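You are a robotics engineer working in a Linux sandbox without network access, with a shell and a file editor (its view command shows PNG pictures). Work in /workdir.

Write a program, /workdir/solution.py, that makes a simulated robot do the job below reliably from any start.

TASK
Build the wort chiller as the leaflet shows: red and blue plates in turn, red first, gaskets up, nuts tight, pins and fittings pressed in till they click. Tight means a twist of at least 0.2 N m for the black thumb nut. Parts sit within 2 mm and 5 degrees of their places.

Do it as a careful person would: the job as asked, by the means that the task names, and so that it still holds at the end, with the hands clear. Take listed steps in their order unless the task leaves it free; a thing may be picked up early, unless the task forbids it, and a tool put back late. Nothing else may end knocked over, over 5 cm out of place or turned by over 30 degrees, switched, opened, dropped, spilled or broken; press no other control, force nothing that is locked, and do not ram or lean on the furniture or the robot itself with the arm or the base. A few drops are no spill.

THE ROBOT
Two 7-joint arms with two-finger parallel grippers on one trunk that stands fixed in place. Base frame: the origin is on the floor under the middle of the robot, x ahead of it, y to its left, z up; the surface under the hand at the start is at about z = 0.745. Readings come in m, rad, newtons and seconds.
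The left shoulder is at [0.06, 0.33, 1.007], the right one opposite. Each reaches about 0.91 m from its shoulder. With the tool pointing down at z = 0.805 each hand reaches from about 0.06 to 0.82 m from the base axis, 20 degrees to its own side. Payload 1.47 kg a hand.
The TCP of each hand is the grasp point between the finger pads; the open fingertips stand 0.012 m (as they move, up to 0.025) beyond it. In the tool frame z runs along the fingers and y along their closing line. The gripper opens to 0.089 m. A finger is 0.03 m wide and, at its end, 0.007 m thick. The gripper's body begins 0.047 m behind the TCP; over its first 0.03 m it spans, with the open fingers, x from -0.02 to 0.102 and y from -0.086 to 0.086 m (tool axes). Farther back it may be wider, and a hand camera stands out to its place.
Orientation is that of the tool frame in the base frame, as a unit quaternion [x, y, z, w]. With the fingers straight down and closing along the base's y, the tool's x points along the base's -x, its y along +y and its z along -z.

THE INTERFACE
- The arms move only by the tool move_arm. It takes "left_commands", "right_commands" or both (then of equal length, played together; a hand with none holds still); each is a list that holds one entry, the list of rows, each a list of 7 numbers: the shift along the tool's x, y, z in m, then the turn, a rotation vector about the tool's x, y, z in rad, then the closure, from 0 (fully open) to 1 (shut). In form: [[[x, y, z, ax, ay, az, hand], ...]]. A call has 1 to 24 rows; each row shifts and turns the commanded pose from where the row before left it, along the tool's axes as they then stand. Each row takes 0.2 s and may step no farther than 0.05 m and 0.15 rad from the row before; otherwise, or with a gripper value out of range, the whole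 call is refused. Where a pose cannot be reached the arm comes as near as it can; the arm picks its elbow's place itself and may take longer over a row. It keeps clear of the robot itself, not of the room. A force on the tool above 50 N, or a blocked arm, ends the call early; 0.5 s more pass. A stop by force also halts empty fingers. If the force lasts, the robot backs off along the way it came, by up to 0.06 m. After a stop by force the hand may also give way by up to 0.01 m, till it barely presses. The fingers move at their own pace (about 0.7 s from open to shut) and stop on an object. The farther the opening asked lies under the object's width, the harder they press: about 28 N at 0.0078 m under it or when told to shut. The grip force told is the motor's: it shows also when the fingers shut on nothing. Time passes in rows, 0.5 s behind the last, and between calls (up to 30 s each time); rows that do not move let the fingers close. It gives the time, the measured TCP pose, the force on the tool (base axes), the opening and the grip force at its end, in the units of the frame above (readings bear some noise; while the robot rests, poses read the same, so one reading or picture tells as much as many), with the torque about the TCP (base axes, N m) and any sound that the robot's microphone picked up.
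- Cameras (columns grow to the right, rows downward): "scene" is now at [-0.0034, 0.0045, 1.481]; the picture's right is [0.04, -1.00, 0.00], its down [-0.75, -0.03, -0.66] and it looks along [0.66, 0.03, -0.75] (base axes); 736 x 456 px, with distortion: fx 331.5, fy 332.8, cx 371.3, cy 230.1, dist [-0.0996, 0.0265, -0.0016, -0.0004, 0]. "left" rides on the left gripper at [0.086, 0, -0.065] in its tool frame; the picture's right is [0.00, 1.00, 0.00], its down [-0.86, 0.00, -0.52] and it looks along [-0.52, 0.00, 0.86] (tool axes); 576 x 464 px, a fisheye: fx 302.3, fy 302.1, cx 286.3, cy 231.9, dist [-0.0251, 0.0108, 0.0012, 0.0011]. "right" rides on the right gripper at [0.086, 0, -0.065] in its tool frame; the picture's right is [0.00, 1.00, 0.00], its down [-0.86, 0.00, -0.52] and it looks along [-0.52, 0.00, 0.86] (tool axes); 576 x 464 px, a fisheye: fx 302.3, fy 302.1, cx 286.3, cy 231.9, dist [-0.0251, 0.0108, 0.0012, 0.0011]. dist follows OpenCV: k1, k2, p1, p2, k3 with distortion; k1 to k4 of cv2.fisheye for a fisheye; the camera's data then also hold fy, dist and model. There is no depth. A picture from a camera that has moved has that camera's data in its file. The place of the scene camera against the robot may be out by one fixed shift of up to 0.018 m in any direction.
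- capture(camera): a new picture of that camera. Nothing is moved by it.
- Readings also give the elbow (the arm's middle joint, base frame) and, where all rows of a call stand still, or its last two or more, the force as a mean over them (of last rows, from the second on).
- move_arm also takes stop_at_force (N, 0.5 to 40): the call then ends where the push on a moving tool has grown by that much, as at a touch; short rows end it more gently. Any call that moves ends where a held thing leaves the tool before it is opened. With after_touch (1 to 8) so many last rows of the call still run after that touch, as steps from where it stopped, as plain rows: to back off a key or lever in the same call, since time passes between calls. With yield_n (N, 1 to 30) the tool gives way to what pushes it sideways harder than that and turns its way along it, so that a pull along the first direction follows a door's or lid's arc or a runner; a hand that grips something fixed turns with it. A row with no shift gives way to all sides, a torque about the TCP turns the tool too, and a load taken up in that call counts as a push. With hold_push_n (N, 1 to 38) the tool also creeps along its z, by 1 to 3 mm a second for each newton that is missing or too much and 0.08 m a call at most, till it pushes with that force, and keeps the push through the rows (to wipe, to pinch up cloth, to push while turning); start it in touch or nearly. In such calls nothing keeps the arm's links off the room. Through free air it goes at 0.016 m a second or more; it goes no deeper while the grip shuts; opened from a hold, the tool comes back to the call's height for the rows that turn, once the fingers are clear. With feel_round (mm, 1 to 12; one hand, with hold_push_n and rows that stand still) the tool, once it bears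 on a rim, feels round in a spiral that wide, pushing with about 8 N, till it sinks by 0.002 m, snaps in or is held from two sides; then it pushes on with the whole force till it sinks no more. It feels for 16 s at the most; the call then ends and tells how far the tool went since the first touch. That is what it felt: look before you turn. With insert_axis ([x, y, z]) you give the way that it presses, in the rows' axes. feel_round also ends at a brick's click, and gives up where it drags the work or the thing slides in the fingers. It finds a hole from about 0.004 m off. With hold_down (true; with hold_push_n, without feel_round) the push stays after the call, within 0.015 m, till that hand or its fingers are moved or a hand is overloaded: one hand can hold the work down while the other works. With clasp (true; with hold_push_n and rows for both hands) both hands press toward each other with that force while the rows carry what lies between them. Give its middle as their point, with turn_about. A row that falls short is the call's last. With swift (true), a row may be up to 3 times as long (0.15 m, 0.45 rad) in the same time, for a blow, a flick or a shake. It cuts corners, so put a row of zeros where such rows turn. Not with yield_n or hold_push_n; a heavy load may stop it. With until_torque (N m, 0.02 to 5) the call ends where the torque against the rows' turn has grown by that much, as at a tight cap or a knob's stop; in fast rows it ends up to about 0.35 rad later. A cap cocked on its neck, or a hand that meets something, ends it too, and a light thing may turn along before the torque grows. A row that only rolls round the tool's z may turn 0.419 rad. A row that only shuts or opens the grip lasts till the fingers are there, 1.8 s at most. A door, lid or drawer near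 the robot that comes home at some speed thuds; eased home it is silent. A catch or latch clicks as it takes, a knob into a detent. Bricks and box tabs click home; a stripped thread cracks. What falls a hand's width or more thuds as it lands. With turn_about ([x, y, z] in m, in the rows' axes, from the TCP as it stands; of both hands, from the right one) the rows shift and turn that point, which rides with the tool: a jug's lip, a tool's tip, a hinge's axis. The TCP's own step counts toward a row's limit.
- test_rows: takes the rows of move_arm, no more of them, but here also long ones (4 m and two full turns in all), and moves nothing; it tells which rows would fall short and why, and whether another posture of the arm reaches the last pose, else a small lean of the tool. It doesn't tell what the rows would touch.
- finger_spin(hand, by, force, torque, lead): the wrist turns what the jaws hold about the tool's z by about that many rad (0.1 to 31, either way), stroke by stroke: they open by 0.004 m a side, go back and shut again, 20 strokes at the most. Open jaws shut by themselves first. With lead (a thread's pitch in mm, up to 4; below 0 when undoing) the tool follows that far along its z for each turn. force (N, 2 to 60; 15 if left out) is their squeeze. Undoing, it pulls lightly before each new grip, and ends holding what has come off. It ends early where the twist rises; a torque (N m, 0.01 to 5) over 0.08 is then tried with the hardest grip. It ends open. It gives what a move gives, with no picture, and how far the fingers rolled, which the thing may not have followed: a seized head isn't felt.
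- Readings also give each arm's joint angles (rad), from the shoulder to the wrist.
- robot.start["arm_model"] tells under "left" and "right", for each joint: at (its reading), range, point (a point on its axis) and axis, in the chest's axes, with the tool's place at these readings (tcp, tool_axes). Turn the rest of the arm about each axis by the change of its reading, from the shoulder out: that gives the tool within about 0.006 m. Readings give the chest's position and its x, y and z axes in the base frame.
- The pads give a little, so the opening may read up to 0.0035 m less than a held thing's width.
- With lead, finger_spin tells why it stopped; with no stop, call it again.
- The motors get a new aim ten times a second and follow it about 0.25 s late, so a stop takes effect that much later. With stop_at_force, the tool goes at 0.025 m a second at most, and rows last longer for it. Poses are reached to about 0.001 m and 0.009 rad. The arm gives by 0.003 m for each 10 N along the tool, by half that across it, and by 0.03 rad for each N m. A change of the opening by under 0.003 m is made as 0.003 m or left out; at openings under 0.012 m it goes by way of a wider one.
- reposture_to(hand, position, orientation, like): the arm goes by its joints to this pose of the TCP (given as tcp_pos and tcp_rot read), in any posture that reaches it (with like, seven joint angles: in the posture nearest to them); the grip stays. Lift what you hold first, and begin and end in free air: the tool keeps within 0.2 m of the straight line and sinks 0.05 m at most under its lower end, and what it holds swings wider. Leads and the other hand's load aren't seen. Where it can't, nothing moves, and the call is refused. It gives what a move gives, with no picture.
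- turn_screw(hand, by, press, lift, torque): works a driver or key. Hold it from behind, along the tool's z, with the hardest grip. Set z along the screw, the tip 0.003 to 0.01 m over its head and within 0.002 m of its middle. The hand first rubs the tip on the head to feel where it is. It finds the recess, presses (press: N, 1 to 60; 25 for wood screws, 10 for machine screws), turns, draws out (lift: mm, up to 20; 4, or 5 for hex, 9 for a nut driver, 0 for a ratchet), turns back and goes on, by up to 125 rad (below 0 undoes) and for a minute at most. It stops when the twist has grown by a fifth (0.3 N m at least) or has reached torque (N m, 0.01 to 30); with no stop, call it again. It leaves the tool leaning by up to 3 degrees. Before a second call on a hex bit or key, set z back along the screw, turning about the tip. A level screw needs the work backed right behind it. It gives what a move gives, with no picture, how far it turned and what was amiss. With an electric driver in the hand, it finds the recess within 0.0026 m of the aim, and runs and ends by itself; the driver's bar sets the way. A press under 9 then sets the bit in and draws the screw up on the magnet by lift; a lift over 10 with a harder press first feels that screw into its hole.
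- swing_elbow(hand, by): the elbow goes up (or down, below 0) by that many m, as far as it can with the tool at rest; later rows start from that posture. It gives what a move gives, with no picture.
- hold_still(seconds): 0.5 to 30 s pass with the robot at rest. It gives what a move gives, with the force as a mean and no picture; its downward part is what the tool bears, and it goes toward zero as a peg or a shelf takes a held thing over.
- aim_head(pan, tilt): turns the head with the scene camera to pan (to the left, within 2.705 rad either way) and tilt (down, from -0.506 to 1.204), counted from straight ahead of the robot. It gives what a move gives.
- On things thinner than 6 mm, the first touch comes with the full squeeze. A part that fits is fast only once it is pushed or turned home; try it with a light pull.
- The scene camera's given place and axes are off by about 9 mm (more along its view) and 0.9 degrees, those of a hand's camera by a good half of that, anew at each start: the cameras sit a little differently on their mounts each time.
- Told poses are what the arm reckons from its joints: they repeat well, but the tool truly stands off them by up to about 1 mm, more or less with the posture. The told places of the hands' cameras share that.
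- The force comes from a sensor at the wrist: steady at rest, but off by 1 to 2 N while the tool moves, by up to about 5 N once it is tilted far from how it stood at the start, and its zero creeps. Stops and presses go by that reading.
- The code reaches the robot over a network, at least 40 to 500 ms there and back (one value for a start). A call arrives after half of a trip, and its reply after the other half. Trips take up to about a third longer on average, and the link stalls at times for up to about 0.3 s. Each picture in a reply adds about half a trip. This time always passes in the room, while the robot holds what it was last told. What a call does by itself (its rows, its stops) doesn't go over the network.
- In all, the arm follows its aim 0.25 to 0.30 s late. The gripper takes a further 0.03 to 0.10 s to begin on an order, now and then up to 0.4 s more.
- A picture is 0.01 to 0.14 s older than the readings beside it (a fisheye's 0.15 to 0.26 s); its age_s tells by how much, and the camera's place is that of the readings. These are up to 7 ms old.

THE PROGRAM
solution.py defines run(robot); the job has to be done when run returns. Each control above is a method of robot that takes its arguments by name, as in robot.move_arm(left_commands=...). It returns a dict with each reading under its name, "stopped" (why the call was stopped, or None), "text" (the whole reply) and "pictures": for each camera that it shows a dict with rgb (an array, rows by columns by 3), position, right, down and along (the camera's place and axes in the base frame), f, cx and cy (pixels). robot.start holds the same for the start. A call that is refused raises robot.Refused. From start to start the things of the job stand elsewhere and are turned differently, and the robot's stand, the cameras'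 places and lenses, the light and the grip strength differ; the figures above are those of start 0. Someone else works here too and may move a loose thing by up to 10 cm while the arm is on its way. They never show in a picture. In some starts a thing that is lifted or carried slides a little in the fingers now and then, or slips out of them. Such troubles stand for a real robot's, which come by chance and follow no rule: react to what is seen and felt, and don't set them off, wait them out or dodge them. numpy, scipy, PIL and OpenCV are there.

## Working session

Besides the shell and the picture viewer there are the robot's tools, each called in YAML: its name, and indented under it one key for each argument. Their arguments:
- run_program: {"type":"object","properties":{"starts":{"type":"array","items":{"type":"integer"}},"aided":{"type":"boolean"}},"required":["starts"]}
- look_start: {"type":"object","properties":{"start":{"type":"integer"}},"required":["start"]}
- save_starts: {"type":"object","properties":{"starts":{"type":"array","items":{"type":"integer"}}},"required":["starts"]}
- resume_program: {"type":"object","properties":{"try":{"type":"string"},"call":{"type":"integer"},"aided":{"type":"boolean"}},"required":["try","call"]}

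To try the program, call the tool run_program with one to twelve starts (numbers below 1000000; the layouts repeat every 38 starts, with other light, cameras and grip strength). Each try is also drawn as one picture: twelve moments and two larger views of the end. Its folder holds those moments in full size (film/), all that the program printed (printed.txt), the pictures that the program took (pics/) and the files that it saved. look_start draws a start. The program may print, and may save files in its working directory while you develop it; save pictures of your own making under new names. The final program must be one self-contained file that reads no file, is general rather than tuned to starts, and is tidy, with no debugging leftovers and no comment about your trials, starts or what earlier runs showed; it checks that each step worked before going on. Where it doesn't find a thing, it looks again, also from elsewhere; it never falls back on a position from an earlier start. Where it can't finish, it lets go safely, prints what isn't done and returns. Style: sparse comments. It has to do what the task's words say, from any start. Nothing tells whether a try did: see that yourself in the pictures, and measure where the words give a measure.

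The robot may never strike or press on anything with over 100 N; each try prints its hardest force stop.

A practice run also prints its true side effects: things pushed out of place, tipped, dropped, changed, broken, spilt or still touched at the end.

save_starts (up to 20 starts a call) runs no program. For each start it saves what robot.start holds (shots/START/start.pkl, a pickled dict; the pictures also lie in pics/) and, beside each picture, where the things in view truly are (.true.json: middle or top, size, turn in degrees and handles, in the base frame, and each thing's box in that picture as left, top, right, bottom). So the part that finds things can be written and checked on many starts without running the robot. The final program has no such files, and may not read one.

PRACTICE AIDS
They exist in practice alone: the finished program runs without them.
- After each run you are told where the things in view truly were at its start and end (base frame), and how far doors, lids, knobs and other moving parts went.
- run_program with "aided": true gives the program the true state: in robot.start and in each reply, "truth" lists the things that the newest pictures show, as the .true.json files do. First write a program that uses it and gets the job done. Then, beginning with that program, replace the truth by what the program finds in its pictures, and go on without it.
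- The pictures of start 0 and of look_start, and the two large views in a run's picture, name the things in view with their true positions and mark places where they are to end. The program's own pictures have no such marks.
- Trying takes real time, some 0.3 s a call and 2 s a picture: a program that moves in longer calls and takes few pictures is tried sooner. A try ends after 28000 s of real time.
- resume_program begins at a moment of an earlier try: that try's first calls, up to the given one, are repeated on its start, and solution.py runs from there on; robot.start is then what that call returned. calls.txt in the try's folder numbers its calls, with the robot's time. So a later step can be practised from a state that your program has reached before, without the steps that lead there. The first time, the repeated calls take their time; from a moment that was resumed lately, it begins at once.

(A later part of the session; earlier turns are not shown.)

```bash
cd /workdir/dev; cat p7_job.py; for f in y0.py y2.py y3.py y4.py dry.py; do echo "#### $f"; cat $f; done
```

```text
# ---------------------------------------------------------------- the job

# width in the grip, opening on the way there, height of the fingertips over the part's foot (mm)
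GRIPS = {'pin': (8, 24, 31), 'plate': (52, 59, -2), 'cover': (22, 36, 13.5), 'nut': (24, 36, 4),
         'fitting': (18, 30, 7), 'thermometer': (32, 44, 0)}
# heights over the seat at which a part is still clear, and at which it has surely been taken (mm)
ENTRIES = {'pin': (12, 9), 'nut': (16, 14), 'fitting': (13, 9.5), 'thermometer': (26, 15)}
LEANS = np.radians([0, 8, -6, 15, -12, 22, 30, 38])
STACK_TOP, PIN_TOP, NUT_GAP, ROLL, TWIST = BASE_H + 8 * PLATE_H, 68 * MM, 0.033, 2.85, 0.33
# where else to try a plate that rests on a pin: along, across (mm) and turned (rad)
NUDGES = [(0, 0, 0), (0, 0, 0), (1.2, 0, 0), (-1.2, 0, 0), (0, 0, 0.016), (0, 0, -0.016), (0, 1.2, 0), (0, -1.2, 0)]


def grip_of(part):
    return np.array(GRIPS[part.kind.split()[-1]]) * MM


def grasp(part, azimuth, lean, cant):
    """The tool's pose in the frame of a part that it holds; cant leans it across the jaws, away from a wall."""
    width, _, low = grip_of(part)
    R = pointing(azimuth, lean) @ exp_rot([cant, 0, 0])
    nearer = -0.025 * np.cos(azimuth) if 'plate' in part.kind and lean > 0.6 else 0
    return Pose((nearer, 0, low + 0.014 * np.sin(abs(lean)) - abs(cant) * width / 2) - R[:, 2] * fingertip(width), R)


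def upright(pose):
    return flat(*pose.p, pose.yaw)


class Job(Store):
    @property
    def base(self):
        return self.built[0]

    def strain(self, arm, tool, gap, ignore, top):
        """How awkward a pose is for an arm: infinite where it is out of reach or too tight."""
        q = arm.posture(tool)
        if q is None or abs(q[6]) > 2.7 or arm.kin.solve(Pose((*tool.p[:2], max(top, tool.p[2])), tool.R), q) is None:
            return np.inf
        links = arm.kin.links(q)[1]
        room = min(self.clearance(tool(hand_points(round(gap / MM))), ignore), self.room(links).min() - 0.05)
        stretch = norm(links[3] - arm.shoulder)
        return np.inf if room < 1.5 * MM else max(8 * MM - room, 0) / (3 * MM) + max(stretch - 0.61, 0) / 0.02

    def ways(self, arm, part, seat, lean, cant):
        """Ways to take a part and to hold it on its seat, as (strain, grasp, turned seat)."""
        width, opening, _ = grip_of(part)
        ignore = [part] + [p for p in self.known('rest') if 'plate' in part.kind]
        count = 24 if part.kind in ROUND else 4 if part.kind == 'cover' else 2
        azimuths = np.arange(count) * 2 * PI / count
        grasps = [grasp(part, a, lean, cant) for a in azimuths]
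        top = CRUISE + 0.004 + max(grasps[0].p[2], 0.03) + 0.02 * (part.kind == 'thermometer')
        takes = [self.strain(arm, upright(part.pose) @ g, opening, ignore, top) for g in grasps]
        if min(takes) == np.inf:
            return []
        place = (self.base.pose @ seat).raised(6 * MM * ('plate' in part.kind))
        puts = [self.strain(arm, place @ g, width + 9 * MM, ignore, top) for g in grasps]
        return [(takes[i] + puts[j] + 0.02 * abs(wrap(azimuths[j] - azimuths[i] + place.yaw - part.pose.yaw)),
                 grasps[i], seat @ flat(0, 0, 0, azimuths[j] - azimuths[i]))
                for i, j in product(range(count), repeat=2) if part.kind in ROUND or (i - j) % (count // 2) == 0]

    def plan(self, kind, seat):
        """The arm, the part and the grasp that strain least; an upright tool and the busy arm are preferred."""
        parts = [p for p in self.loose if p.kind == kind]
        choices = list(product(self.arms, parts, LEANS, (0, 0.1, -0.1) if 'plate' in kind else (0,)))
        extras = [(8 if kind in ROUND else 4) * abs(lean) + (lean < 0) + 25 * abs(cant) + (arm is not self.active)
                  + 0.1 * norm(part.pose.p - arm.shoulder) for arm, part, lean, cant in choices]
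        best = (np.inf,)
        for k in np.argsort(extras):
            if extras[k] > best[0] - 0.5:
                break
            arm, part, lean, cant = choices[k]
            options = [(cost + extras[k], arm, part, *way) for cost, *way in self.ways(arm, part, seat, lean, cant)]
            best = min([best] + options, key=lambda option: option[0])
        if best[0] == np.inf:
            raise Trouble(f'no hand can take a {kind} to its place')
        return best[1:]

    def fetch(self, kind, seat):
        """Picks up a part for a seat on the base; gives the arm, and the seat turned to suit the hand."""
        for _ in range(6):
            if self.active and self.active.load:
                return self.active, self.active.seat
            arm, part, hold, arm.seat = self.plan(kind, seat)
            if not (self.approach(arm, part, hold) and self.take(arm, part, hold)) and self.lacking():
                self.restock([arm.last_view], part.pose.p)
        raise Trouble(f'a {kind} could not be picked up')

    def approach(self, arm, part, hold):
        planned, (_, opening, low) = part.pose.p, grip_of(part)
        self.travel(arm, self.aloft(arm, upright(part.pose) @ hold))
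        arm.grip(opening)
        view = arm.look()
        self.recheck([view], planned, 0.16)
        if self.lacking() or not self.confirm([view], part) or norm(part.pose.p - planned) > 6 * MM:
            return False
        height = max(s.centre[2] + s.half[2] for s in part.shape) - low
        if not arm.move((upright(part.pose) @ hold).raised(height + 0.02)):
            return False
        return self.confirm([arm.look()], part) and norm(part.pose.p - planned) < 8 * MM

    def take(self, arm, part, hold):
        width, opening, _ = grip_of(part)
        goal = upright(part.pose) @ hold
        arm.move(Pose((*goal.p[:2], arm.aim.p[2]), goal.R), goal, stop_at_force=6)
        if arm.pose.p[2] - goal.p[2] < 2.5 * MM:
            arm.grip(0)
            if abs(arm.gap - width) < 2.5 * MM:
                self.loose.remove(part)
                arm.load, arm.hold, arm.width = part, arm.pose.inv() @ part.pose, width
                arm.hold.p[1] = 0
                arm.first_hold, arm.origin = arm.hold, part.pose
                arm.move(arm.aim.raised(0.022), step=0.008)
                arm.move(self.aloft(arm, arm.aim))
                return True
            arm.grip(opening)
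        arm.move(self.aloft(arm, arm.pose))
        self.confirm([arm.look()], part)
        return False

    def locate(self, arm, view):
        """Fits what has been built so far as one body, then the lean of each bare pin."""
        marks = [p for p in self.built if p.kind in ('base', 'cover')]
        others, before = self.things + [arm.load] * bool(arm.load), self.base.pose
        self.move_built(flat(*before.p[:2], TABLE_Z, before.yaw))
        before = self.base.pose
        good = fit([view], marks, others, (3, 3, 0.4, 0.1, 0.1, 2), (8, 4, 2.5, 2.5))
        self.move_built(self.base.pose, before, marks)
        if good < 0.5:
            self.move_built(before)
            raise Trouble('the base is not where it was')
        for pin in [p for p in self.built if p.kind == 'pin' and len(marks) == 1]:
            before = pin.pose
            if fit([view], [pin], others, (0.2, 0.2, 0.2, 2, 2, 0), frame=before.raised(6 * MM)) < SURE:
                pin.pose = before

    def move_built(self, pose, before=None, but=()):
        change = pose @ (before or self.base.pose).inv()
        for part in self.built:
            if part not in but:
                part.pose = change @ part.pose

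    def measure_load(self, arm, view):
        """Finds how the load sits between the pads, also when it has slid."""
        part = arm.load
        pads = flat(*view.tool((0, 0, 0.015)), np.arctan2(view.tool.R[0, 1], -view.tool.R[1, 1]))
        cant = np.degrees(abs(arm.hold.R[1, 2]))
        sigma = (1.5, 0.3, 1, 0.4 + cant, 3, {'cover': 2}.get(part.kind, 0 if part.kind in ROUND else 0.5))
        best = (0.5, view.tool @ arm.hold)
        for x, z, pitch in sorted(product((0, 1, -1), (0, -1, -2), (0, 1, -1)), key=np.linalg.norm):
            slide = Pose((4 * MM * x, 0, 4 * MM * z), exp_rot([0, 0.1 * pitch, 0]))
            part.pose = pads @ slide @ pads.inv() @ view.tool @ arm.hold
            good = fit([view], [part], self.things, sigma, frame=pads)
            best = max(best, (good - 0.05 * norm([x, z, pitch]), part.pose), key=lambda b: b[0])
            if best[0] > 0.75 or good == 0 and not (x or z or pitch):
                break
        part.pose, arm.hold = best[1], view.tool.inv() @ best[1]
        slide = arm.first_hold.inv() @ arm.hold
        if slide.tilt > 0.12 or norm(slide.p) > 9 * MM or 'plate' in part.kind and slide.p[2] < -2.2 * MM:
            raise Loose(f'the {part.kind} has slid in the hand')

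    def over(self, arm, seat, height):
        return (upright(self.base.pose) @ seat).raised(height) @ arm.hold.inv()

    def viewpoint(self, arm, seat, height):
        """Where to hold the load, over its seat or a wide one somewhat off it, so that the base shows."""
        goal = self.over(arm, seat, height)
        if arm.load.kind in ROUND:
            return goal
        marks = self.base.pose([(x * i, y * j, z) for i, j in CORNERS for x, y, z in (
            (STUD_X, STUD_Y, STUD_TOP), (0.1, 0.05, 0.025), (PIN_X - 4 * MM, 0, PIN_TOP + MM), (PIN_X, 0, PIN_TOP + MM))])
        ahead = self.base.pose.R[:, np.abs(goal.R[:, 0] @ self.base.pose.R[:, :2]).argmax()]
        options = [goal.shifted(ahead * d * MM * k) for d in ((45, 60) if arm.load.kind == 'cover' else (24, 36, 48))
                   for k in (1, -1)]
        options = [g for g in options if arm.posture(g) is not None and self.clearance(g(self.bulk(arm))) > 2.5 * MM]
        return max(options, default=goal, key=lambda g: arm.preview(g).shows(
            marks, [Part(arm.load.kind, g @ arm.hold)]).sum() - 30 * norm(g.p - goal.p))

    def sight(self, arm):
        view = arm.look()
        self.measure_load(arm, view)
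        self.locate(arm, view)

    def put_back(self, arm):
        """Sets the load down where it came from."""
        part, goal = arm.load, upright(arm.origin) @ arm.hold.inv()
        self.travel(arm, self.aloft(arm, goal))
        arm.move(goal.raised(0.015), goal.raised(-MM), stop_at_force=4)
        arm.load, part.pose = None, arm.origin
        self.loose.append(part)
        arm.grip(grip_of(part)[1])
        arm.move(self.aloft(arm, arm.pose))

    def left_to_go(self, arm, seat):
        return arm.load.pose.p[2] - self.base.pose(seat.p)[2]

    def release(self, arm, seat, rise):
        part, arm.load = arm.load, None
        arm.grip(grip_of(part)[0] + 9 * MM)
        arm.aim = arm.pose
        arm.move(arm.aim.raised(rise))
        part.pose = self.base.pose @ seat
        self.built.append(part)
        return part

    def stack(self, kind, level):
        """Lays a plate or the cover over the pins."""
        arm, seat = self.fetch(kind, flat(0, 0, BASE_H + level * PLATE_H))
        clear = STUD_TOP - seat.p[2]
        entry, enough = (clear, 4 * MM) if kind == 'cover' else (PIN_TOP - seat.p[2], 7 * MM)
        self.travel(arm, self.viewpoint(arm, seat, clear + 0.022))
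        self.sight(arm)
        for x, y, turn in NUDGES:
            near = self.viewpoint(arm, seat, entry + 7 * MM)
            if not arm.move(Pose((*near.p[:2], arm.aim.p[2]), near.R), near, stop_at_force=5):
                raise Trouble(f'the {kind} met something over the base')
            self.sight(arm)
            a, b = self.base.pose.inv()([p.pose((0, 0, PIN_L)) for p in self.built if p.kind == 'pin'])
            tips = Pose() if kind == 'cover' else flat(*(a + b)[:2] / 2, 0, (a - b)[1] / (a - b)[0])
            aim = flat(x * MM, y * MM, 0, turn) @ tips @ seat
            arm.move(self.over(arm, aim, entry + 7 * MM))
            arm.settle(self.over(arm, aim, entry + 3 * MM), arm.hold.p, PIN_X)
            error = arm.aim @ self.over(arm, aim, entry + 3 * MM).inv()
            if arm.lower(8 * MM, 3, step=1.5 * MM):
                arm.move(error @ self.over(arm, aim if kind == 'cover' else seat, -4 * MM), stop_at_force=4.5)
            if self.left_to_go(arm, seat) < enough:
                break
            if not arm.move(arm.aim.raised(entry + 7 * MM - self.left_to_go(arm, seat)), stop_at_force=6):
                break
        else:
            raise Trouble(f'the {kind} does not go over the pins')
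        part = self.release(arm, seat, 0.035 + clear)
        view = arm.look()
        good = fit([view], [part], self.things, (2, 2, 2, 0.7, 0.7, 1.5))
        if kind != 'cover':
            self.locate(arm, view)
        off = (self.base.pose @ seat).inv() @ part.pose
        if good < 0.5 or abs(off.p[2]) > 2.5 * MM or off.tilt > 0.03:
            raise Trouble(f'the {kind} does not lie flat')

    def enter_hole(self, arm, seat, force):
        """Lowers a small part till it has gone in, or over, by a few millimetres."""
        clear, taken = np.array(ENTRIES[arm.load.kind.split()[-1]]) * MM
        for attempt in range(4):
            self.travel(arm, self.viewpoint(arm, seat, clear + 0.026))
            self.sight(arm)
            arm.settle(self.over(arm, seat, clear + 4 * MM), arm.hold.p)
            arm.lower(clear + 6 * MM, force, yield_n=1.5)
            if self.left_to_go(arm, seat) > taken and not arm.clicked and attempt:
                arm.read(arm.send([[0] * 6 + [arm.closure]], hold_push_n=8, feel_round=4,
                                  insert_axis=(-arm.pose.R[2]).tolist()))
            if self.left_to_go(arm, seat) < taken or arm.clicked:
                return
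            arm.move(arm.aim.raised(0.025))
        raise Trouble(f'the {arm.load.kind} does not find its place')

    def press_in(self, kind, seat):
        arm, seat = self.fetch(kind, seat)
        arm.clicked = False
        self.enter_hole(arm, seat, 5)
        arm.press(15, self.left_to_go(arm, seat) + 1.5 * MM)
        if kind == 'pin' and arm.clicked:
            arm.settle(self.over(arm, seat, self.left_to_go(arm, seat)), arm.hold((0, 0, 0.04)))
        grip = arm.hold.inv()
        part = self.release(arm, seat, 0.05)
        view = arm.look()
        good = fit([view], [Part(kind, part.pose)], [p for p in self.things if p is not part], (1, 1, 3, 0.5, 0.5, 0))
        self.locate(arm, view)
        for _ in range(2):
            if not arm.clicked:
                self.push(arm, part, grip.R)
        if not arm.clicked:
            raise Trouble(f'the {kind} has not clicked')

    def push(self, arm, part, R):
        """Presses on a part's top with the shut fingers."""
        top = max(s.centre[2] + s.half[2] for s in part.shape)
        lean = np.arccos(min(-R[2, 2], 1))
        touch = upright(part.pose) @ Pose(UP * (top + 5 * MM * np.sin(lean)) - R[:, 2] * fingertip(0), R)
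        arm.grip(0)
        arm.move(touch.raised(0.018))
        arm.lower(0.02, 4)
        arm.press(38, arm.pose.p[2] - touch.p[2] + 3 * MM)
        arm.move(touch.raised(0.03))

    def put_nut(self, corner):
        arm, seat = self.fetch('nut', flat(corner[0] * STUD_X, corner[1] * STUD_Y, STUD_TOP - NUT_H))
        self.enter_hole(arm, seat, 4)
        nut = self.release(arm, seat, 0.045)
        good = fit([arm.look()], [nut], self.things, (0.7, 0.7, 4, 0.5, 0.5, 0))

    def stance(self, foot):
        """An arm, and the lean, with which the wrist can roll round and round over a nut."""
        for lean in np.radians([0, 2, 4, 6, 9]):
            for arm in sorted(self.arms, key=lambda a: norm(a.shoulder - foot) + 0.02 * (a is not self.active)):
                R = pointing(np.arctan2(*(foot - arm.shoulder)[1::-1]), lean)
                q = arm.posture(Pose(foot + UP * 0.1 - R[:, 2] * fingertip(0.024), R))
                if q is not None:
                    return arm, R, lean
        raise Trouble('a nut is out of reach')

    def tighten(self, corner):
        stud = flat(corner[0] * STUD_X, corner[1] * STUD_Y, STACK_TOP + COVER_H)
        nut = min(self.known('nut'), key=lambda p: norm(p.pose.p - self.base.pose(stud.p)))
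        arm, R, lean = self.stance(self.base.pose(stud.p))
        place = lambda: Pose(self.base.pose(stud.p) + UP * (4.5 * MM + 0.024 * lean) - R[:, 2] * fingertip(0.024)
                             + R[:, 0] * 7 * MM * lean, R)
        self.travel(arm, place().raised(0.045))
        arm.grip(NUT_GAP)
        self.locate(arm, arm.look())
        arm.settle(place().raised(0.022), (0, 0, 0.012))
        if not arm.move(place(), stop_at_force=5):
            raise Trouble('the fingers do not go round a nut')
        self.screw(arm, place())
        arm.grip(NUT_GAP)
        arm.aim = arm.pose
        arm.move(arm.aim.raised(0.045))
        good = fit([arm.look()], [nut], self.things, (0.7, 0.7, 4, 0.5, 0.5, 0))

    def screw(self, arm, place):
        """Runs a nut down by strokes of the wrist; where it gets stiff, wrings it on in small steps."""
        for _ in range(14):
            error = place.p - arm.pose.p
            arm.roll(arm.sign * arm.q[6] - ROLL, NUT_GAP, error * (norm(error) > 0.8 * MM))
            arm.roll(2 * ROLL, 0, until_torque=0.2)
            if arm.stopped and self.wring(arm):
                return
        raise Trouble('a nut does not get tight')

    def wring(self, arm):
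        arm.roll(min(arm.sign * arm.q[6] - 0.3, -0.01), NUT_GAP)
        arm.rest()
        zero = arm.twist
        arm.grip(0)
        for _ in range(14):
            arm.read(arm.send([[0, 0, 0, 0, 0, 0.15, 1]] + [[0] * 6 + [1]] * 2))
            if arm.twist - zero > TWIST:
                return True
        return False

    def recover(self, trouble):
        arm = self.active
        if isinstance(trouble, Slipped):
            place, arm.load = arm.load.pose.p, None
            arm.move(self.aloft(arm, arm.pose))
            arm.grip(FULL_GAP)
            self.restock([arm.look()], place)
        elif arm.load:
            arm.move(self.aloft(arm, arm.pose))
            if isinstance(trouble, Loose):
                self.put_back(arm)
        else:
            raise trouble

    def attempt(self, step):
        for _ in range(4):
            try:
                return step()
            except Trouble as trouble:
                self.recover(trouble)
        step()

    def steps(self):
        yield 'finding the parts', self.survey
        for k in (1, -1):
            yield 'a guide pin', partial(self.press_in, 'pin', flat(k * PIN_X, 0, 12 * MM))
        for level in range(8):
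            yield f'plate {level + 1}', partial(self.stack, ('red plate', 'blue plate')[level % 2], level)
        yield 'the cover', partial(self.stack, 'cover', 8)
        for corner in CORNERS:
            yield 'putting on a nut', partial(self.put_nut, corner)
        for corner in CORNERS:
            yield 'tightening a nut', partial(self.tighten, corner)
        for i, j in CORNERS:
            kind = 'red fitting' if i == j else 'blue fitting'
            yield f'a {kind}', partial(self.press_in, kind, flat(i * PORT_X, j * PORT_Y, STACK_TOP + COVER_H))
        yield 'the thermometer', partial(self.press_in, 'thermometer', flat(0, 0, STACK_TOP + BOSS_TOP + 2 * MM))
#### y0.py
import pickle, time, traceback
np.set_printoptions(precision=4, suppress=True, linewidth=200)
SHOTS=[]
import builtins
def log(*a,**k):
    with open('log.txt','a') as f: builtins.print(*a,file=f)
_view=Arm.view
def _v(s,reply):
    v=_view(s,reply); d=dict(v.data); d.pop('rgb')
    d.update(png=cv2.imencode('.png',v.data['rgb'])[1],tcp=v.tool.p,gap=v.gap,side=s.side,n=getattr(s.robot,'n',0),mount=(s.mount.p,s.mount.R),truth=reply.get('truth'),name=STAGE[0])
    v.shot=len(SHOTS); SHOTS.append(d)
    with open('shots.pkl','ab') as f: pickle.dump(d,f)
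    return v
Arm.view=_v
STAGE=['']
class Log:
    def __init__(s,r): s.r=r; s.start=r.start; s.Refused=r.Refused; s.n=0; s.t=0
    def __getattr__(s,name):
        def f(**k):
            t0=time.time()
            try: r=getattr(s.r,name)(**k)
            except s.Refused as e: log('   REFUSED',name,e); raise
            s.n+=1; s.t=r.get('time_s',s.t); open('times.txt','a').write('%d %s real %.1f sim %.1f %s\n'%(s.n,name,time.time()-t0,s.t,STAGE[0]))
            extra=[l for l in r['text'].split('\n') if l.strip() and not l.startswith(('left_','right_','time_s','chest','head pan')) and 'joints allow' not in l and not l.startswith('stops so far')]
            if name!='capture' and (extra or r.get('stopped')): log('   #%d'%s.n,name,'>>',' | '.join(extra).replace('the force on the tool changed by as much as was asked; the commanded pose now lies on the row\'s line, as far along as the tool got','FORCE')[:300])
            return r
        return f
#### y2.py
_fit=fit
def fit(views, parts, others, sigma, reaches=(7, 4, 2.5), frame=None):
    a=parts[0].pose; g=_fit(views,parts,others,sigma,reaches,frame); b=parts[0].pose
    if not QUIET[0]: log('   fit %s%s v%s q%.2f p%s d%s dyaw%.1f tilt%.1f'%(parts[0].kind,'+'*(len(parts)>1),[getattr(v,'shot',-1) for v in views],g,b.p,((b.p-a.p)*1e3).round(1),np.degrees(wrap(b.yaw-a.yaw)),np.degrees(b.tilt)))
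    return g
QUIET=[False]
def spy(cls,name,after):
    old=getattr(cls,name)
    def f(s,*a,**k):
        r=old(s,*a,**k); after(s,r,*a,**k); return r
    setattr(cls,name,f)
def quiet(cls,name):
    old=getattr(cls,name)
    def f(s,*a,**k):
        q=QUIET[0]; QUIET[0]=True
        try: return old(s,*a,**k)
        finally: QUIET[0]=q
    setattr(cls,name,f)
quiet(Store,'collect'); quiet(Store,'recheck')
spy(Store,'enter',lambda s,r,p: log('   enter',p.kind,p.pose.p,round(np.degrees(p.pose.yaw))) if STAGE[0]!='0 finding the parts' else 0)
spy(Store,'confirm',lambda s,r,v,p: r or log('   LOST',p.kind,p.pose.p,[x.shot for x in v]))
spy(Job,'plan',lambda s,r,*a: log('   plan',r[0].side,r[1].kind,r[1].pose.p,'lean %.0f cant %.0f'%(np.degrees(np.arcsin(r[2].R[2,0])),np.degrees(np.arcsin(r[2].R[2,1])))))
spy(Arm,'lower',lambda s,r,d,f,**k: log('   lower %g: left %s F%s gap %.1f'%(f,'%.1f'%((s.load.pose.p[2]-JOB[0].base.pose.p[2]-SEAT[0])*1e3) if s.load else s.pose.p,s.force,s.gap*1e3)))
spy(Arm,'roll',lambda s,r,by,gap,*a,**k: log('   roll %.2f: q7 %.2f p%s F%s tw %.2f gap %.1f'%(by,s.q[6],s.pose.p,s.force,s.twist,s.gap*1e3)) if gap==0 else 0)
spy(Job,'take',lambda s,r,arm,*a: log('   take',r,'gap %.1f F%s'%(arm.gap*1e3,arm.force)))
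spy(Job,'fetch',lambda s,r,kind,seat: SEAT.__setitem__(0,seat.p[2]))
def traced(cls,name,show):
    old=getattr(cls,name)
    def f(s,*a,**k):
        arm=s if isinstance(s,Arm) else a[0]; out=[]; rd=arm.read
        def read(*x,**y):
            r=rd(*x,**y); out.append(show(arm,*a)); return r
        arm.read=read
        try: return old(s,*a,**k)
        finally: del arm.read; log('   %s:'%name,' '.join(out))
    setattr(cls,name,f)
traced(Arm,'press',lambda a,*x: '%.1f(%.0f,%.0f,%.1f)%s'%((a.pose.p[2]-.745)*1e3,*a.force,'*'*a.clicked))
traced(Arm,'settle',lambda a,g,p=(0,0,0),*x: '(%.1f,%.1f,%.0f)'%(*((g(p)-a.pose(p))*1e3)[:2],1e3*log_rot(g.R@a.pose.R.T)[2]))
traced(Job,'wring',lambda a,*x: '%.2f:%.2f'%(a.q[6],a.twist))
_rel=Job.release
def rel(s,arm,seat,rise):
    log('   release: off %s F%s'%(((arm.load.pose.p-s.base.pose(seat.p))*1e3).round(1),arm.force)); return _rel(s,arm,seat,rise)
Job.release=rel
_rec=Job.recover
def rec(s,t): log('   TROUBLE',repr(t),'at',s.active.pose.p); print(STAGE[0],repr(t)); return _rec(s,t)
Job.recover=rec
JOB=[None]; SEAT=[0]
def save(job,k):
    d=dict(k=k,table=job.table,loose=job.loose,built=job.built,fixed=job.fixed,active=job.active and job.active.side,arms={a.side:(a.mount,a.closure,a.load,a.hold,a.width,a.seat) for a in job.arms})
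    class P(pickle.Pickler):
        def persistent_id(s,o):
            if isinstance(o,Pose): return ('pose',pickle.dumps((o.p,o.R)))
            if isinstance(o,Part): return ('part',pickle.dumps((o.kind,o.pose.p,o.pose.R)))
    with open('state_%d.pkl'%k,'wb') as f: P(f).dump(d)
def load(job,path):
    class U(pickle.Unpickler):
        def persistent_load(s,i):
            a=pickle.loads(i[1]); return Pose(*a) if i[0]=='pose' else Part(a[0],Pose(*a[1:]))
    d=U(open(path,'rb')).load()
    job.table,job.loose,job.built,job.fixed=d['table'],d['loose'],d['built'],d['fixed']; job.arms=[a for a in job.arms if a.side in d['arms']]
    for a in job.arms: a.mount,a.closure,a.load,a.hold,a.width,a.seat=d['arms'][a.side]
    job.active=next((a for a in job.arms if a.side==d['active']),None)
    return d['k']
#### y3.py
LAST=25
def run(robot):
    robot=Log(robot); job=JOB[0]=Job(robot); steps=list(job.steps())
    for k in range(LAST):
        name,step=steps[k]; STAGE[0]='%d %s'%(k,name); log('==',STAGE[0],'call',robot.n,'t %.0f'%robot.t)
        try: job.attempt(step)
        except Exception as e: log(traceback.format_exc()); print(STAGE[0],repr(e)); break
        save(job,k+1)
#### y4.py
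_screw=Job.screw
COUNT=[0]
def screw(s,arm,place):
    global TWIST
    COUNT[0]+=1; TWIST=0.6 if COUNT[0]==4 else 0.33
    if COUNT[0]==4:
        for _ in range(14):
            error=place.p-arm.pose.p
            arm.roll(arm.sign*arm.q[6]-ROLL,NUT_GAP,error*(norm(error)>0.8*MM)); arm.roll(2*ROLL,0,until_torque=0.2)
            if arm.stopped: s.wring(arm); return
    elif COUNT[0]==5: s.wring(arm)
    else: _screw(s,arm,place)
Job.screw=screw
_steps=Job.steps
def steps(s):
    L=list(_steps(s)); return L[:20]+[L[16]]+L[20:]
Job.steps=steps; LAST=26
#### dry.py
# dry run of solution.py: perfect kinematic robot, fits stubbed
import sys, os
n=int(sys.argv[1])
import t12, fake
from t12 import *
r0,J0=layout(n)
os.makedirs('/tmp/dry',exist_ok=True); os.chdir('/tmp/dry'); os.system('rm -f /tmp/dry/*')
G={'__name__':'solution'}; exec(compile(open('/workdir/solution.py').read(),'solution.py','exec'),G)
P=lambda p: G['Pose'](p.p,p.R)
def survey(s):
    s.table=P(J0.table); s.arms=[a for a in s.arms if a.side in [b.side for b in J0.arms]]
    for p in J0.things:
        if p.kind!='rest': s.enter(G['Part'](p.kind,P(p.pose)))
    for a in s.arms: s.park(a)
G['Store'].survey=survey; G['_fit']=lambda *a: 1.
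if 'LAST' in G: G['LAST']=int(sys.argv[2]) if len(sys.argv)>2 else G['LAST']
class R(Fake):
    turned=0
    def move_arm(s,**k):
        side='left' if 'left_commands' in k else 'right'; job=G['JOB'][0]; arm=next(a for a in job.arms if a.side==side); rows=k[side+'_commands'][0]; stop=None; text=''
        assert 1<=len(rows)<=24
        for r in rows: assert norm(np.array(r[:3]))<=.05 and (norm(np.array(r[3:6]))<=.15 or (not any(r[:5]) and abs(r[5])<=.419)) and 0<=r[6]<=1,r
        if arm.load and k.get('stop_at_force'):
            left=arm.load.pose.p[2]-job.base.pose.p[2]-G['SEAT'][0]; d=sum(np.array(r[:3]) for r in rows)
            if -(arm.pose.R@d)[2]>left>-.001 and norm((arm.load.pose.p-job.base.pose.p)[:2])<.1: k[side+'_commands']=[[[*(d*left/norm(d)),0,0,0,rows[0][6]]]]; stop='force'; text='heard: snap'
        if k.get('until_torque'):
            s.turned+=1
            if s.turned%7==0: stop='torque'
        r=Fake.move_arm(s,**k)
        if rows[-1][6]==1:
            tip=Pose(r[side+'_tcp_pos'],Rotation.from_quat(r[side+'_tcp_rot']).as_matrix())((0,0,.018)); near=arm.load or min((p for p in job.loose+job.built if p.kind.split()[-1] in G['GRIPS']),key=lambda p:norm(p.pose((0,0,G['grip_of'](p)[2]))-tip))
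            if arm.load or norm(near.pose.p-tip)<.05: s.state[side+'_finger_gap']=r[side+'_finger_gap']=G['grip_of'](near)[0]
        r[side+'_moment']=[0,0,.7*(len(rows)==3 and rows[0][5]==.15)]; r['stopped']=stop; r['text']=text; return r
r=R(n); t0=time.time(); G['run'](r); print('moves',len(r.log),'short',[l for l in r.log if l[0]=='SHORT'][:5],'%.0fs'%(time.time()-t0))
```

```bash
cd /workdir; ls runs; grep -l finger_spin runs/*/calls.txt; grep -h -i -A1 "spin" runs/0{09,10,11,12}*/printed.txt | cut -c1-400 | head -40; grep -h finger_spin runs/*/calls.txt | cut -c1-250 | head -20
```

```text
003_start0
004_start0
005_start0
006_start0
007_start0
008_start0
009_start0
010_start0
011_start0
012_start0
013_start0
013_start1
013_start10
013_start11
013_start2
013_start3
013_start4
013_start5
013_start6
013_start7
013_start8
013_start9
014_start41
014_start49
014_start53
014_start55
014_start56
014_start58
014_start69
014_start71
015_start76
015_start87
015_start94
015_start97
016_start76
016_start87
016_start94
016_start97
017_start112
017_start76
017_start79
017_start85
018_start114
018_start123
018_start132
018_start143
runs/010_start0/calls.txt
runs/011_start0/calls.txt
   #20 finger_spin >> fingers rolled: 6.283 | strokes: 3
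spin {'by': 6.28, 'lead': 1.0} l [0.6222 0.0804 0.8551] err [0. 0. 0.] [0. 0. 0.] F [ 0.3 -0.1 -0.1] gap 0.0356
   took 24.400000000000034 q7 -2.897 M [0.01, 0.03, 0.0]
   #24 finger_spin >> fingers rolled: 12.566 | strokes: 5
spin {'by': 12.56, 'lead': 1.0} l [0.6211 0.0802 0.8537] err [0. 0. 0.] [0. 0. 0.] F [ 0.2 -0.2 -0.3] gap 0.0361
   took 48.0 q7 -2.869 M [0.02, 0.02, 0.0]
   #28 finger_spin >> fingers rolled: 8.535 | strokes: 4 | stopped: the grip shut on nothing
spin {'by': 31, 'lead': 1.0, 'torque': 0.3} l [0.6213 0.0803 0.8581] err [0. 0. 0.] [0. 0. 0.] F [ 0.1  0.2 -0.1] gap 0.0
   took 49.69999999999993 q7 -1.323 M [-0.02, 0.03, 0.0]
--
   #5 finger_spin >> fingers rolled: 12.008 | strokes: 5
spin {'by': 12, 'lead': 2.6, 'torque': 0.3} l [0.6214 0.0794 0.842 ] err [0. 0. 0.] [0. 0. 0.] F [ 0.2 -0.2 -0.1] gap 0.0356
   took 40.30000000000007 q7 -2.351 M [0.01, 0.02, -0.01]
345 426.6 s finger_spin
349 476.9 s finger_spin
353 528.8 s finger_spin
345 426.6 s finger_spin
349 476.9 s finger_spin
353 528.8 s finger_spin
365 586.6 s finger_spin
```

```bash
cd /workdir; grep -n "== 1[2-9]\|roll\|wring\|lower\|release\|fit nut\|TROUBLE" runs/018_start143/log.txt | tail -70 | cut -c1-260; cat dev/dv.py | head -80
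```

```text
309:   fit nut v[77] q0.63 p[0.5524 0.0848 0.8567] d[-0.9  0.   0.8] dyaw-0.0 tilt2.0
310:   fit nut v[77] q0.22 p[0.555  0.0848 0.852 ] d[-0.8 -0.   0.2] dyaw-0.0 tilt2.0
311:   fit nut v[77] q0.24 p[0.5542 0.0847 0.852 ] d[-0.3 -0.   0.2] dyaw-0.0 tilt5.7
312:   fit nut v[77] q0.17 p[0.5565 0.0848 0.8519] d[-0.7 -0.  -0.1] dyaw-0.0 tilt3.2
313:   fit nut v[77] q0.08 p[0.5598 0.0849 0.8519] d[-0. -0.  0.] dyaw-0.0 tilt0.3
314:   fit nut v[77] q0.12 p[0.5532 0.0848 0.8512] d[ 1.4  0.1 -0.7] dyaw0.0 tilt1.4
315:   fit nut v[77] q0.07 p[0.5584 0.0849 0.8519] d[0. 0. 0.] dyaw0.0 tilt6.1
316:   fit nut v[77] q0.15 p[0.5596 0.0849 0.853 ] d[-1.6  0.   1. ] dyaw-0.0 tilt6.4
317:   fit nut v[77] q0.12 p[0.55   0.0846 0.8521] d[-0.4 -0.   0.2] dyaw-0.0 tilt6.3
318:   fit nut v[77] q0.13 p[0.5538 0.0848 0.8517] d[ 0.5  0.  -0.3] dyaw-0.0 tilt6.8
322:   lower 4: left 13.7 F[0.1 0.6 0.3] gap 24.0
323:   release: off [-0.  -0.2 13.8] F[0.1 0.6 0.3]
324:   fit nut v[78] q0.60 p[0.555  0.0846 0.8185] d[-0.1  0.2  1.4] dyaw0.0 tilt0.1
325:== 13 putting on a nut call 495 t 639
327:   fit nut v[79] q1.00 p[0.5632 0.3217 0.7439] d[-0.1 -0.  -0.2] dyaw0.0 tilt0.0
328:   fit nut v[80] q0.94 p[0.5628 0.3212 0.7437] d[-0.4 -0.5 -0.2] dyaw-0.0 tilt0.0
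330:   fit nut v[81] q1.00 p[ 0.6268 -0.0802  0.8596] d[-0.3 -0.2 -0. ] dyaw0.0 tilt0.7
334:   lower 4: left 13.1 F[-0.7  0.9  0.6] gap 24.0
335:   release: off [-0.2 -0.2 13.2] F[-0.7  0.9  0.6]
336:   fit nut v[82] q0.58 p[ 0.6268 -0.0796  0.8173] d[-0.1 -0.1 -0.1] dyaw-0.0 tilt0.1
337:== 14 putting on a nut call 516 t 662
339:   fit nut v[83] q1.00 p[0.575  0.2026 0.7441] d[-0.   0.1 -0.2] dyaw0.0 tilt0.0
340:   fit nut v[84] q0.99 p[0.5747 0.203  0.7439] d[-0.4  0.4 -0.2] dyaw-0.0 tilt0.0
342:   fit nut v[85] q1.00 p[0.6226 0.0867 0.8594] d[-0.2  0.3 -0.3] dyaw-0.0 tilt0.8
346:   lower 4: left 14.0 F[-0.1  0.9  0.4] gap 23.7
347:   release: off [-0.  -0.  14.1] F[-0.1  0.9  0.4]
348:   fit nut v[86] q0.50 p[0.6236 0.0865 0.8181] d[-0.1  0.2  0.3] dyaw0.0 tilt0.1
349:== 15 putting on a nut call 537 t 686
351:   fit nut v[87] q1.00 p[0.5756 0.1602 0.7439] d[-0.  -0.1 -0.2] dyaw0.0 tilt0.0
352:   fit nut v[88] q0.99 p[0.5754 0.1595 0.7438] d[-0.1 -0.7 -0.1] dyaw0.0 tilt0.0
354:   fit nut v[89] q1.00 p[ 0.5593 -0.0814  0.8601] d[-0.3 -0.7 -0.1] dyaw0.0 tilt0.7
358:   lower 4: left 13.9 F[-0.4  0.6  0.4] gap 24.0
359:   release: off [ 0.1 -0.8 13.9] F[-0.4  0.6  0.4]
360:   fit nut v[90] q0.85 p[ 0.5591 -0.0817  0.8177] d[-0.1 -0.5  0.1] dyaw-0.0 tilt0.1
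361:== 16 tightening a nut call 558 t 709
364:   roll 5.70: q7 -2.67 p[0.5558 0.0846 0.8415] F[0.2 0.5 0.2] tw 0.00 gap 23.1
365:   roll 5.70: q7 -2.83 p[0.5556 0.0847 0.8411] F[ 0.9 -0.3 -2. ] tw -0.01 gap 24.0
366:   roll 5.70: q7 -2.85 p[0.5556 0.0847 0.8423] F[ 1.3 -0.5 -2. ] tw 0.00 gap 23.7
367:   roll 5.70: q7 -2.86 p[0.5557 0.0846 0.8423] F[ 0.3 -0.1  0.1] tw -0.01 gap 23.7
368:   roll 5.70: q7 -2.84 p[0.5556 0.0846 0.8418] F[ 0.5 -0.3 -1.8] tw -0.02 gap 23.1
369:   roll 5.70: q7 -2.86 p[0.5553 0.0849 0.8416] F[ 0.7 -0.2 -1.9] tw 0.02 gap 23.1
371:   roll 5.70: q7 -2.70 p[0.5555 0.0848 0.8422] F[-0.9  1.1  0.3] tw -0.05 gap 23.7
372:   wring: 0.11:0.00 0.11:0.00 0.11:-0.01 -0.03:0.11 -0.16:0.10 -0.31:0.11 -0.45:0.10 -0.59:0.22 -0.73:0.08 -0.86:0.41
373:   fit nut v[92] q0.26 p[0.5552 0.0848 0.8191] d[-0.3 -0.1  0.1] dyaw-0.0 tilt0.1
374:== 17 tightening a nut call 598 t 808
377:   roll 5.70: q7 2.63 p[ 0.6261 -0.0808  0.8422] F[ 2.9 -0.8 -0.1] tw -0.01 gap 23.7
378:   roll 5.70: q7 2.83 p[ 0.6249 -0.0811  0.8436] F[-0.6 -2.3  0. ] tw 0.04 gap 23.7
379:   roll 5.70: q7 2.86 p[ 0.6261 -0.0803  0.8435] F[ 0.2 -3.4  0. ] tw 0.01 gap 24.0
380:   roll 5.70: q7 2.85 p[ 0.6261 -0.0806  0.843 ] F[-0.3 -2.8 -0.1] tw 0.05 gap 24.0
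381:   roll 5.70: q7 2.86 p[ 0.6259 -0.0804  0.8434] F[ 0.5 -3.4 -0.2] tw 0.06 gap 24.0
383:   roll 5.70: q7 2.68 p[ 0.627  -0.0799  0.8436] F[ 0.1 -0.4  0.3] tw -0.07 gap 23.1
384:   wring: -0.07:0.03 -0.06:0.03 -0.06:0.04 0.07:0.11 0.21:0.10 0.35:0.10 0.48:0.10 0.63:0.12 0.77:0.10 0.90:0.12 1.04:0.10 1.18:0.12 1.31:0.14 1.45:0.13 1.59:0.14 1.73:0.13 1.86:0.12
386:   roll 5.70: q7 -2.44 p[ 0.6265 -0.08    0.8435] F[ 1.5  1.7 -0.4] tw -0.11 gap 23.1
387:   wring: -2.45:0.02 -2.45:0.02 -2.45:0.03 -2.32:0.18 -2.18:0.18 -2.05:0.15 -1.90:0.21 -1.76:0.21 -1.63:0.15 -1.49:0.12 -1.35:0.16 -1.22:0.21 -1.07:0.19 -0.93:0.11 -0.80:0.15 -0.66:0.30 -0.52:0.22
389:   roll 5.70: q7 -2.63 p[ 0.6252 -0.0805  0.8436] F[0.8 0.  0. ] tw -0.15 gap 23.1
390:   wring: -2.65:0.02 -2.65:0.02 -2.65:0.03 -2.52:0.20 -2.38:0.18 -2.23:0.17 -2.10:0.22 -1.97:0.21 -1.83:0.25 -1.68:0.13 -1.55:0.22 -1.41:0.20 -1.27:0.17 -1.13:0.12 -1.00:0.27 -0.85:0.19 -0.72:0.16
392:   roll 5.70: q7 -2.43 p[ 0.6242 -0.0799  0.8428] F[-1.6 -1.  -0.1] tw -0.32 gap 23.7
393:   wring: -2.45:0.02 -2.45:0.02 -2.45:-0.05 -2.32:0.23 -2.18:0.21 -2.05:0.20 -1.90:0.13 -1.76:0.18 -1.63:0.26 -1.49:0.21 -1.35:0.15 -1.21:0.17 -1.07:0.24 -0.94:0.20 -0.80:0.13 -0.66:0.22 -0.51:0.24
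395:   roll 5.70: q7 -2.54 p[ 0.6251 -0.08    0.8435] F[ 0.9 -0.5 -0.3] tw -0.16 gap 23.1
396:   wring: -2.56:0.03 -2.56:0.03 -2.56:0.02 -2.43:0.21 -2.29:0.15 -2.15:0.13 -2.01:0.21 -1.87:0.26 -1.74:0.18 -1.59:0.14 -1.46:0.31 -1.32:0.28 -1.18:0.17 -1.04:0.20 -0.90:0.28 -0.76:0.18 -0.62:0.17
398:   roll 5.70: q7 -2.60 p[ 0.6242 -0.0806  0.843 ] F[-1.8 -1.5  0.8] tw -0.28 gap 23.1
399:   wring: -2.62:0.02 -2.62:0.02 -2.62:0.01 -2.49:0.27 -2.35:0.15 -2.21:0.17 -2.07:0.18 -1.94:0.30 -1.80:0.24 -1.65:0.16 -1.52:0.21 -1.38:0.26 -1.24:0.20 -1.10:0.10 -0.97:0.25 -0.83:0.23 -0.69:0.16
401:   roll 5.70: q7 -2.40 p[ 0.6244 -0.0798  0.8425] F[-0.1 -1.2 -0.4] tw -0.08 gap 23.7
402:   wring: -2.41:0.02 -2.41:0.02 -2.41:0.05 -2.28:0.16 -2.14:0.23 -2.00:0.08 -1.87:0.28 -1.73:0.18 -1.58:0.16 -1.45:0.22 -1.32:0.24 -1.18:0.17 -1.03:0.11 -0.90:0.23 -0.76:0.21 -0.62:0.10 -0.48:0.19
404:   roll 5.70: q7 -2.56 p[ 0.6242 -0.0804  0.8431] F[-1.  -2.2  0.2] tw -0.35 gap 23.1
405:   wring: -2.59:0.02 -2.59:0.02 -2.59:0.07 -2.46:0.25 -2.32:0.22 -2.18:0.14 -2.04:0.12 -1.91:0.29 -1.77:0.15 -1.62:0.17 -1.49:0.24 -1.36:0.26 -1.21:0.18 -1.07:0.09 -0.94:0.24 -0.80:0.24 -0.65:0.15
407:   roll 5.70: q7 -2.58 p[ 0.6252 -0.0804  0.8428] F[ 0.7 -0.9  0.1] tw -0.35 gap 23.1
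408:   wring: -2.60:0.02 -2.60:0.02 -2.60:0.03 -2.47:0.30 -2.33:0.22 -2.19:0.16 -2.05:0.20 -1.91:0.24 -1.77:0.23 -1.63:0.10 -1.50:0.21 -1.36:0.24 -1.22:0.19 -1.07:0.13 -0.95:0.35 -0.81:0.20 -0.66:0.13
409:   TROUBLE Trouble('a nut does not get tight') at [ 0.6264 -0.0811  0.8434]
418:    def rec(s,t): log('   TROUBLE',repr(t),'at',s.active.pose.p); print(STAGE[0],repr(t)); return _rec(s,t)
import pickle, sys, time, json, glob
for _f in sorted(glob.glob('/workdir/dev/p[0-9]*.py')): exec(compile(open(_f).read(),_f,'exec'))
from mont import mont
np.set_printoptions(precision=3, suppress=True, linewidth=160)
NOM=Pose((0.0863,0,-0.0648),np.array([[0,1,0],[-0.8557,0,-0.5175],[-0.5175,0,0.8557]]).T/1.0)
u,_,vt=np.linalg.svd(NOM.R); NOM.R=u@vt
def draw(view, traces, scale=2, gamma=0.8):
    im=cv2.resize((255*(view.data['rgb']/255.)**gamma).astype(np.uint8),None,fx=scale,fy=scale,interpolation=cv2.INTER_CUBIC)
    for t in traces:
        if not len(t): continue
        for u,g in zip(view.project(t.part.pose(t.local)),t.agreement()):
            x,y=np.round((u+0.5)*scale-1).astype(int)
            im[y:y+2,x:x+2]=(0,255,0) if g else (255,0,255)
    return im
def truth(s):
    d={}
    for c in ['scene','left','right']:
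        for t in json.load(open(f'/workdir/shots/{s%38}/pics/000_{c}.true.json'))['things']: d[(t['name'],tuple(t['centre']))]=t
    K={'chiller base':'base','red chiller plate':'red plate','blue chiller plate':'blue plate','chiller cover plate':'cover','brass guide pin':'pin','black thumb nut':'nut'}
    return [Part(K[t['name']],flat(*t['centre'][:2],t['foot_top_z'][0],np.radians(t['yaw']))) for t in d.values()]
def oldview(c,mount=NOM):
    return View(c,Pose(c['tcp'],told_pose(c).R@NOM.R.T),mount,c['gap'])
from scipy.spatial import cKDTree
def regress(fn, x0, pairs, others, free, prior=1.0, reaches=(4,3,2.5,2.5), bias=True):
    """fit shape parameters (mm) together with the freedoms; fn(params, view) -> shape"""
    x=np.array(x0,float); b=0.
    for reach in reaches:
        for v,p in pairs: p.shape=fn(x,v)
        if free: refine(pairs,others,free,[reach])
        n=len(x)+1; N=n+6*len(free); rows=[]
        for v,p in pairs:
            t=Trace(v,p,others,2.0)
            if len(t)<6: continue
            t.measure(reach); r,g=t.residual(); eye=p.pose.inv()(v.pose.p); step=max(2.0*norm(p.pose.p-v.pose.p)/v.focal[0],0.8*MM)
            pts=lambda sh: np.vstack([s.edges(eye,step)[0] for s in sh if s.traced])
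            A=pts(p.shape); idx=cKDTree(A).query(t.local)[1]; J=np.zeros((len(t),N))
            for k in range(len(x)):
                B=pts(fn(x+1e-7*np.eye(len(x))[k],v))
                if len(B)!=len(A): B=2*A-pts(fn(x-1e-7*np.eye(len(x))[k],v))
                J[:,k]=(((B-A)[idx]/1e-7)@p.pose.R.T*g).sum(1)
            J[:,len(x)]=-1*bias
            for k,f in enumerate(free):
                j=f.jacobian(t,g)
                if j is not None: J[:,n+6*k:n+6*k+6]=j
            rows.append((J,r,t.weight))
        J,r,w0=(np.concatenate(a) for a in zip(*rows))
        P=np.r_[[1/prior**2]*len(x),10,np.concatenate([f.sigma**-2 for f in free]+[[]])]; X=np.r_[x-x0,0,np.concatenate([f.x for f in free]+[[]])]
        d=np.zeros(N)
        for it in range(5):
            w=0.5*w0/(1+((r+J@d)/(0.2*reach))**2); H=J.T@(J*w[:,None])+np.diag(P); d=-np.linalg.solve(H,J.T@(w*r)+P*X)
        x=x+d[:len(x)]; b=d[len(x)]
        for k,f in enumerate(free): f.x=f.x+d[n+6*k:n+6*k+6]; f.apply()
    for v,p in pairs: p.shape=fn(x,v)
    print('params',x,'sd',np.sqrt(np.diag(np.linalg.inv(H)))[:len(x)],'bias %.2f med %.2f n %d'%(b,np.median(abs(r+J@d)[w0>.3]),len(r)))
    return x
def start(s): return pickle.load(open(f'/workdir/shots/{s}/start.pkl','rb'))
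def start_views(s):
    st=start(s); out=[View(st['pictures']['scene'])]
    for c in ('left','right'):
        d=st['pictures'][c]; out.append(View(d,Pose(st[c+'_tcp_pos'],told_pose(d).R@NOMINAL_MOUNT.R.T),NOMINAL_MOUNT,st[c+'_finger_gap']))
    return out
def shots(run):
    out=[]
    with open(glob.glob(f'/workdir/runs/*{run}*/shots.pkl')[-1] if '/' not in run else run,'rb') as f:
        while True:
            try: d=pickle.load(f)
            except EOFError: break
            d['rgb']=cv2.imdecode(d['png'],1); out.append(d)
    return out
def view_of(d,mount=None): 
    v=View(d,Pose(d['tcp'],told_pose(d).R@NOMINAL_MOUNT.R.T),mount or Pose(*d['mount']),d['gap']); v.side=d['side']; return v
def survey14(s):
    CAL=pickle.load(open('/workdir/dev/cal14.pkl','rb'))
    return [view_of(d,Pose(*CAL[s,d['side']])) for d in shots(f'014_start{s}')[2:]], (flat(0.8,0.01,0.745) if s!=49 else flat(.573,-.562,0.745,-PI/4))
def crop(v,parts,others,half=50,scale=3,at=None):
    ts=[Trace(v,p,others,2.5) for p in parts]; im=draw(v,ts,scale); u=(v.project(at if at is not None else parts[0].pose((0,0,.015)))*scale).astype(int); h=half*scale
    im=np.pad(im,((h,h),(h,h),(0,0))); u=np.clip(u,0,np.array(im.shape[1::-1])-2*h); return im[u[1]:u[1]+2*h,u[0]:u[0]+2*h]
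```

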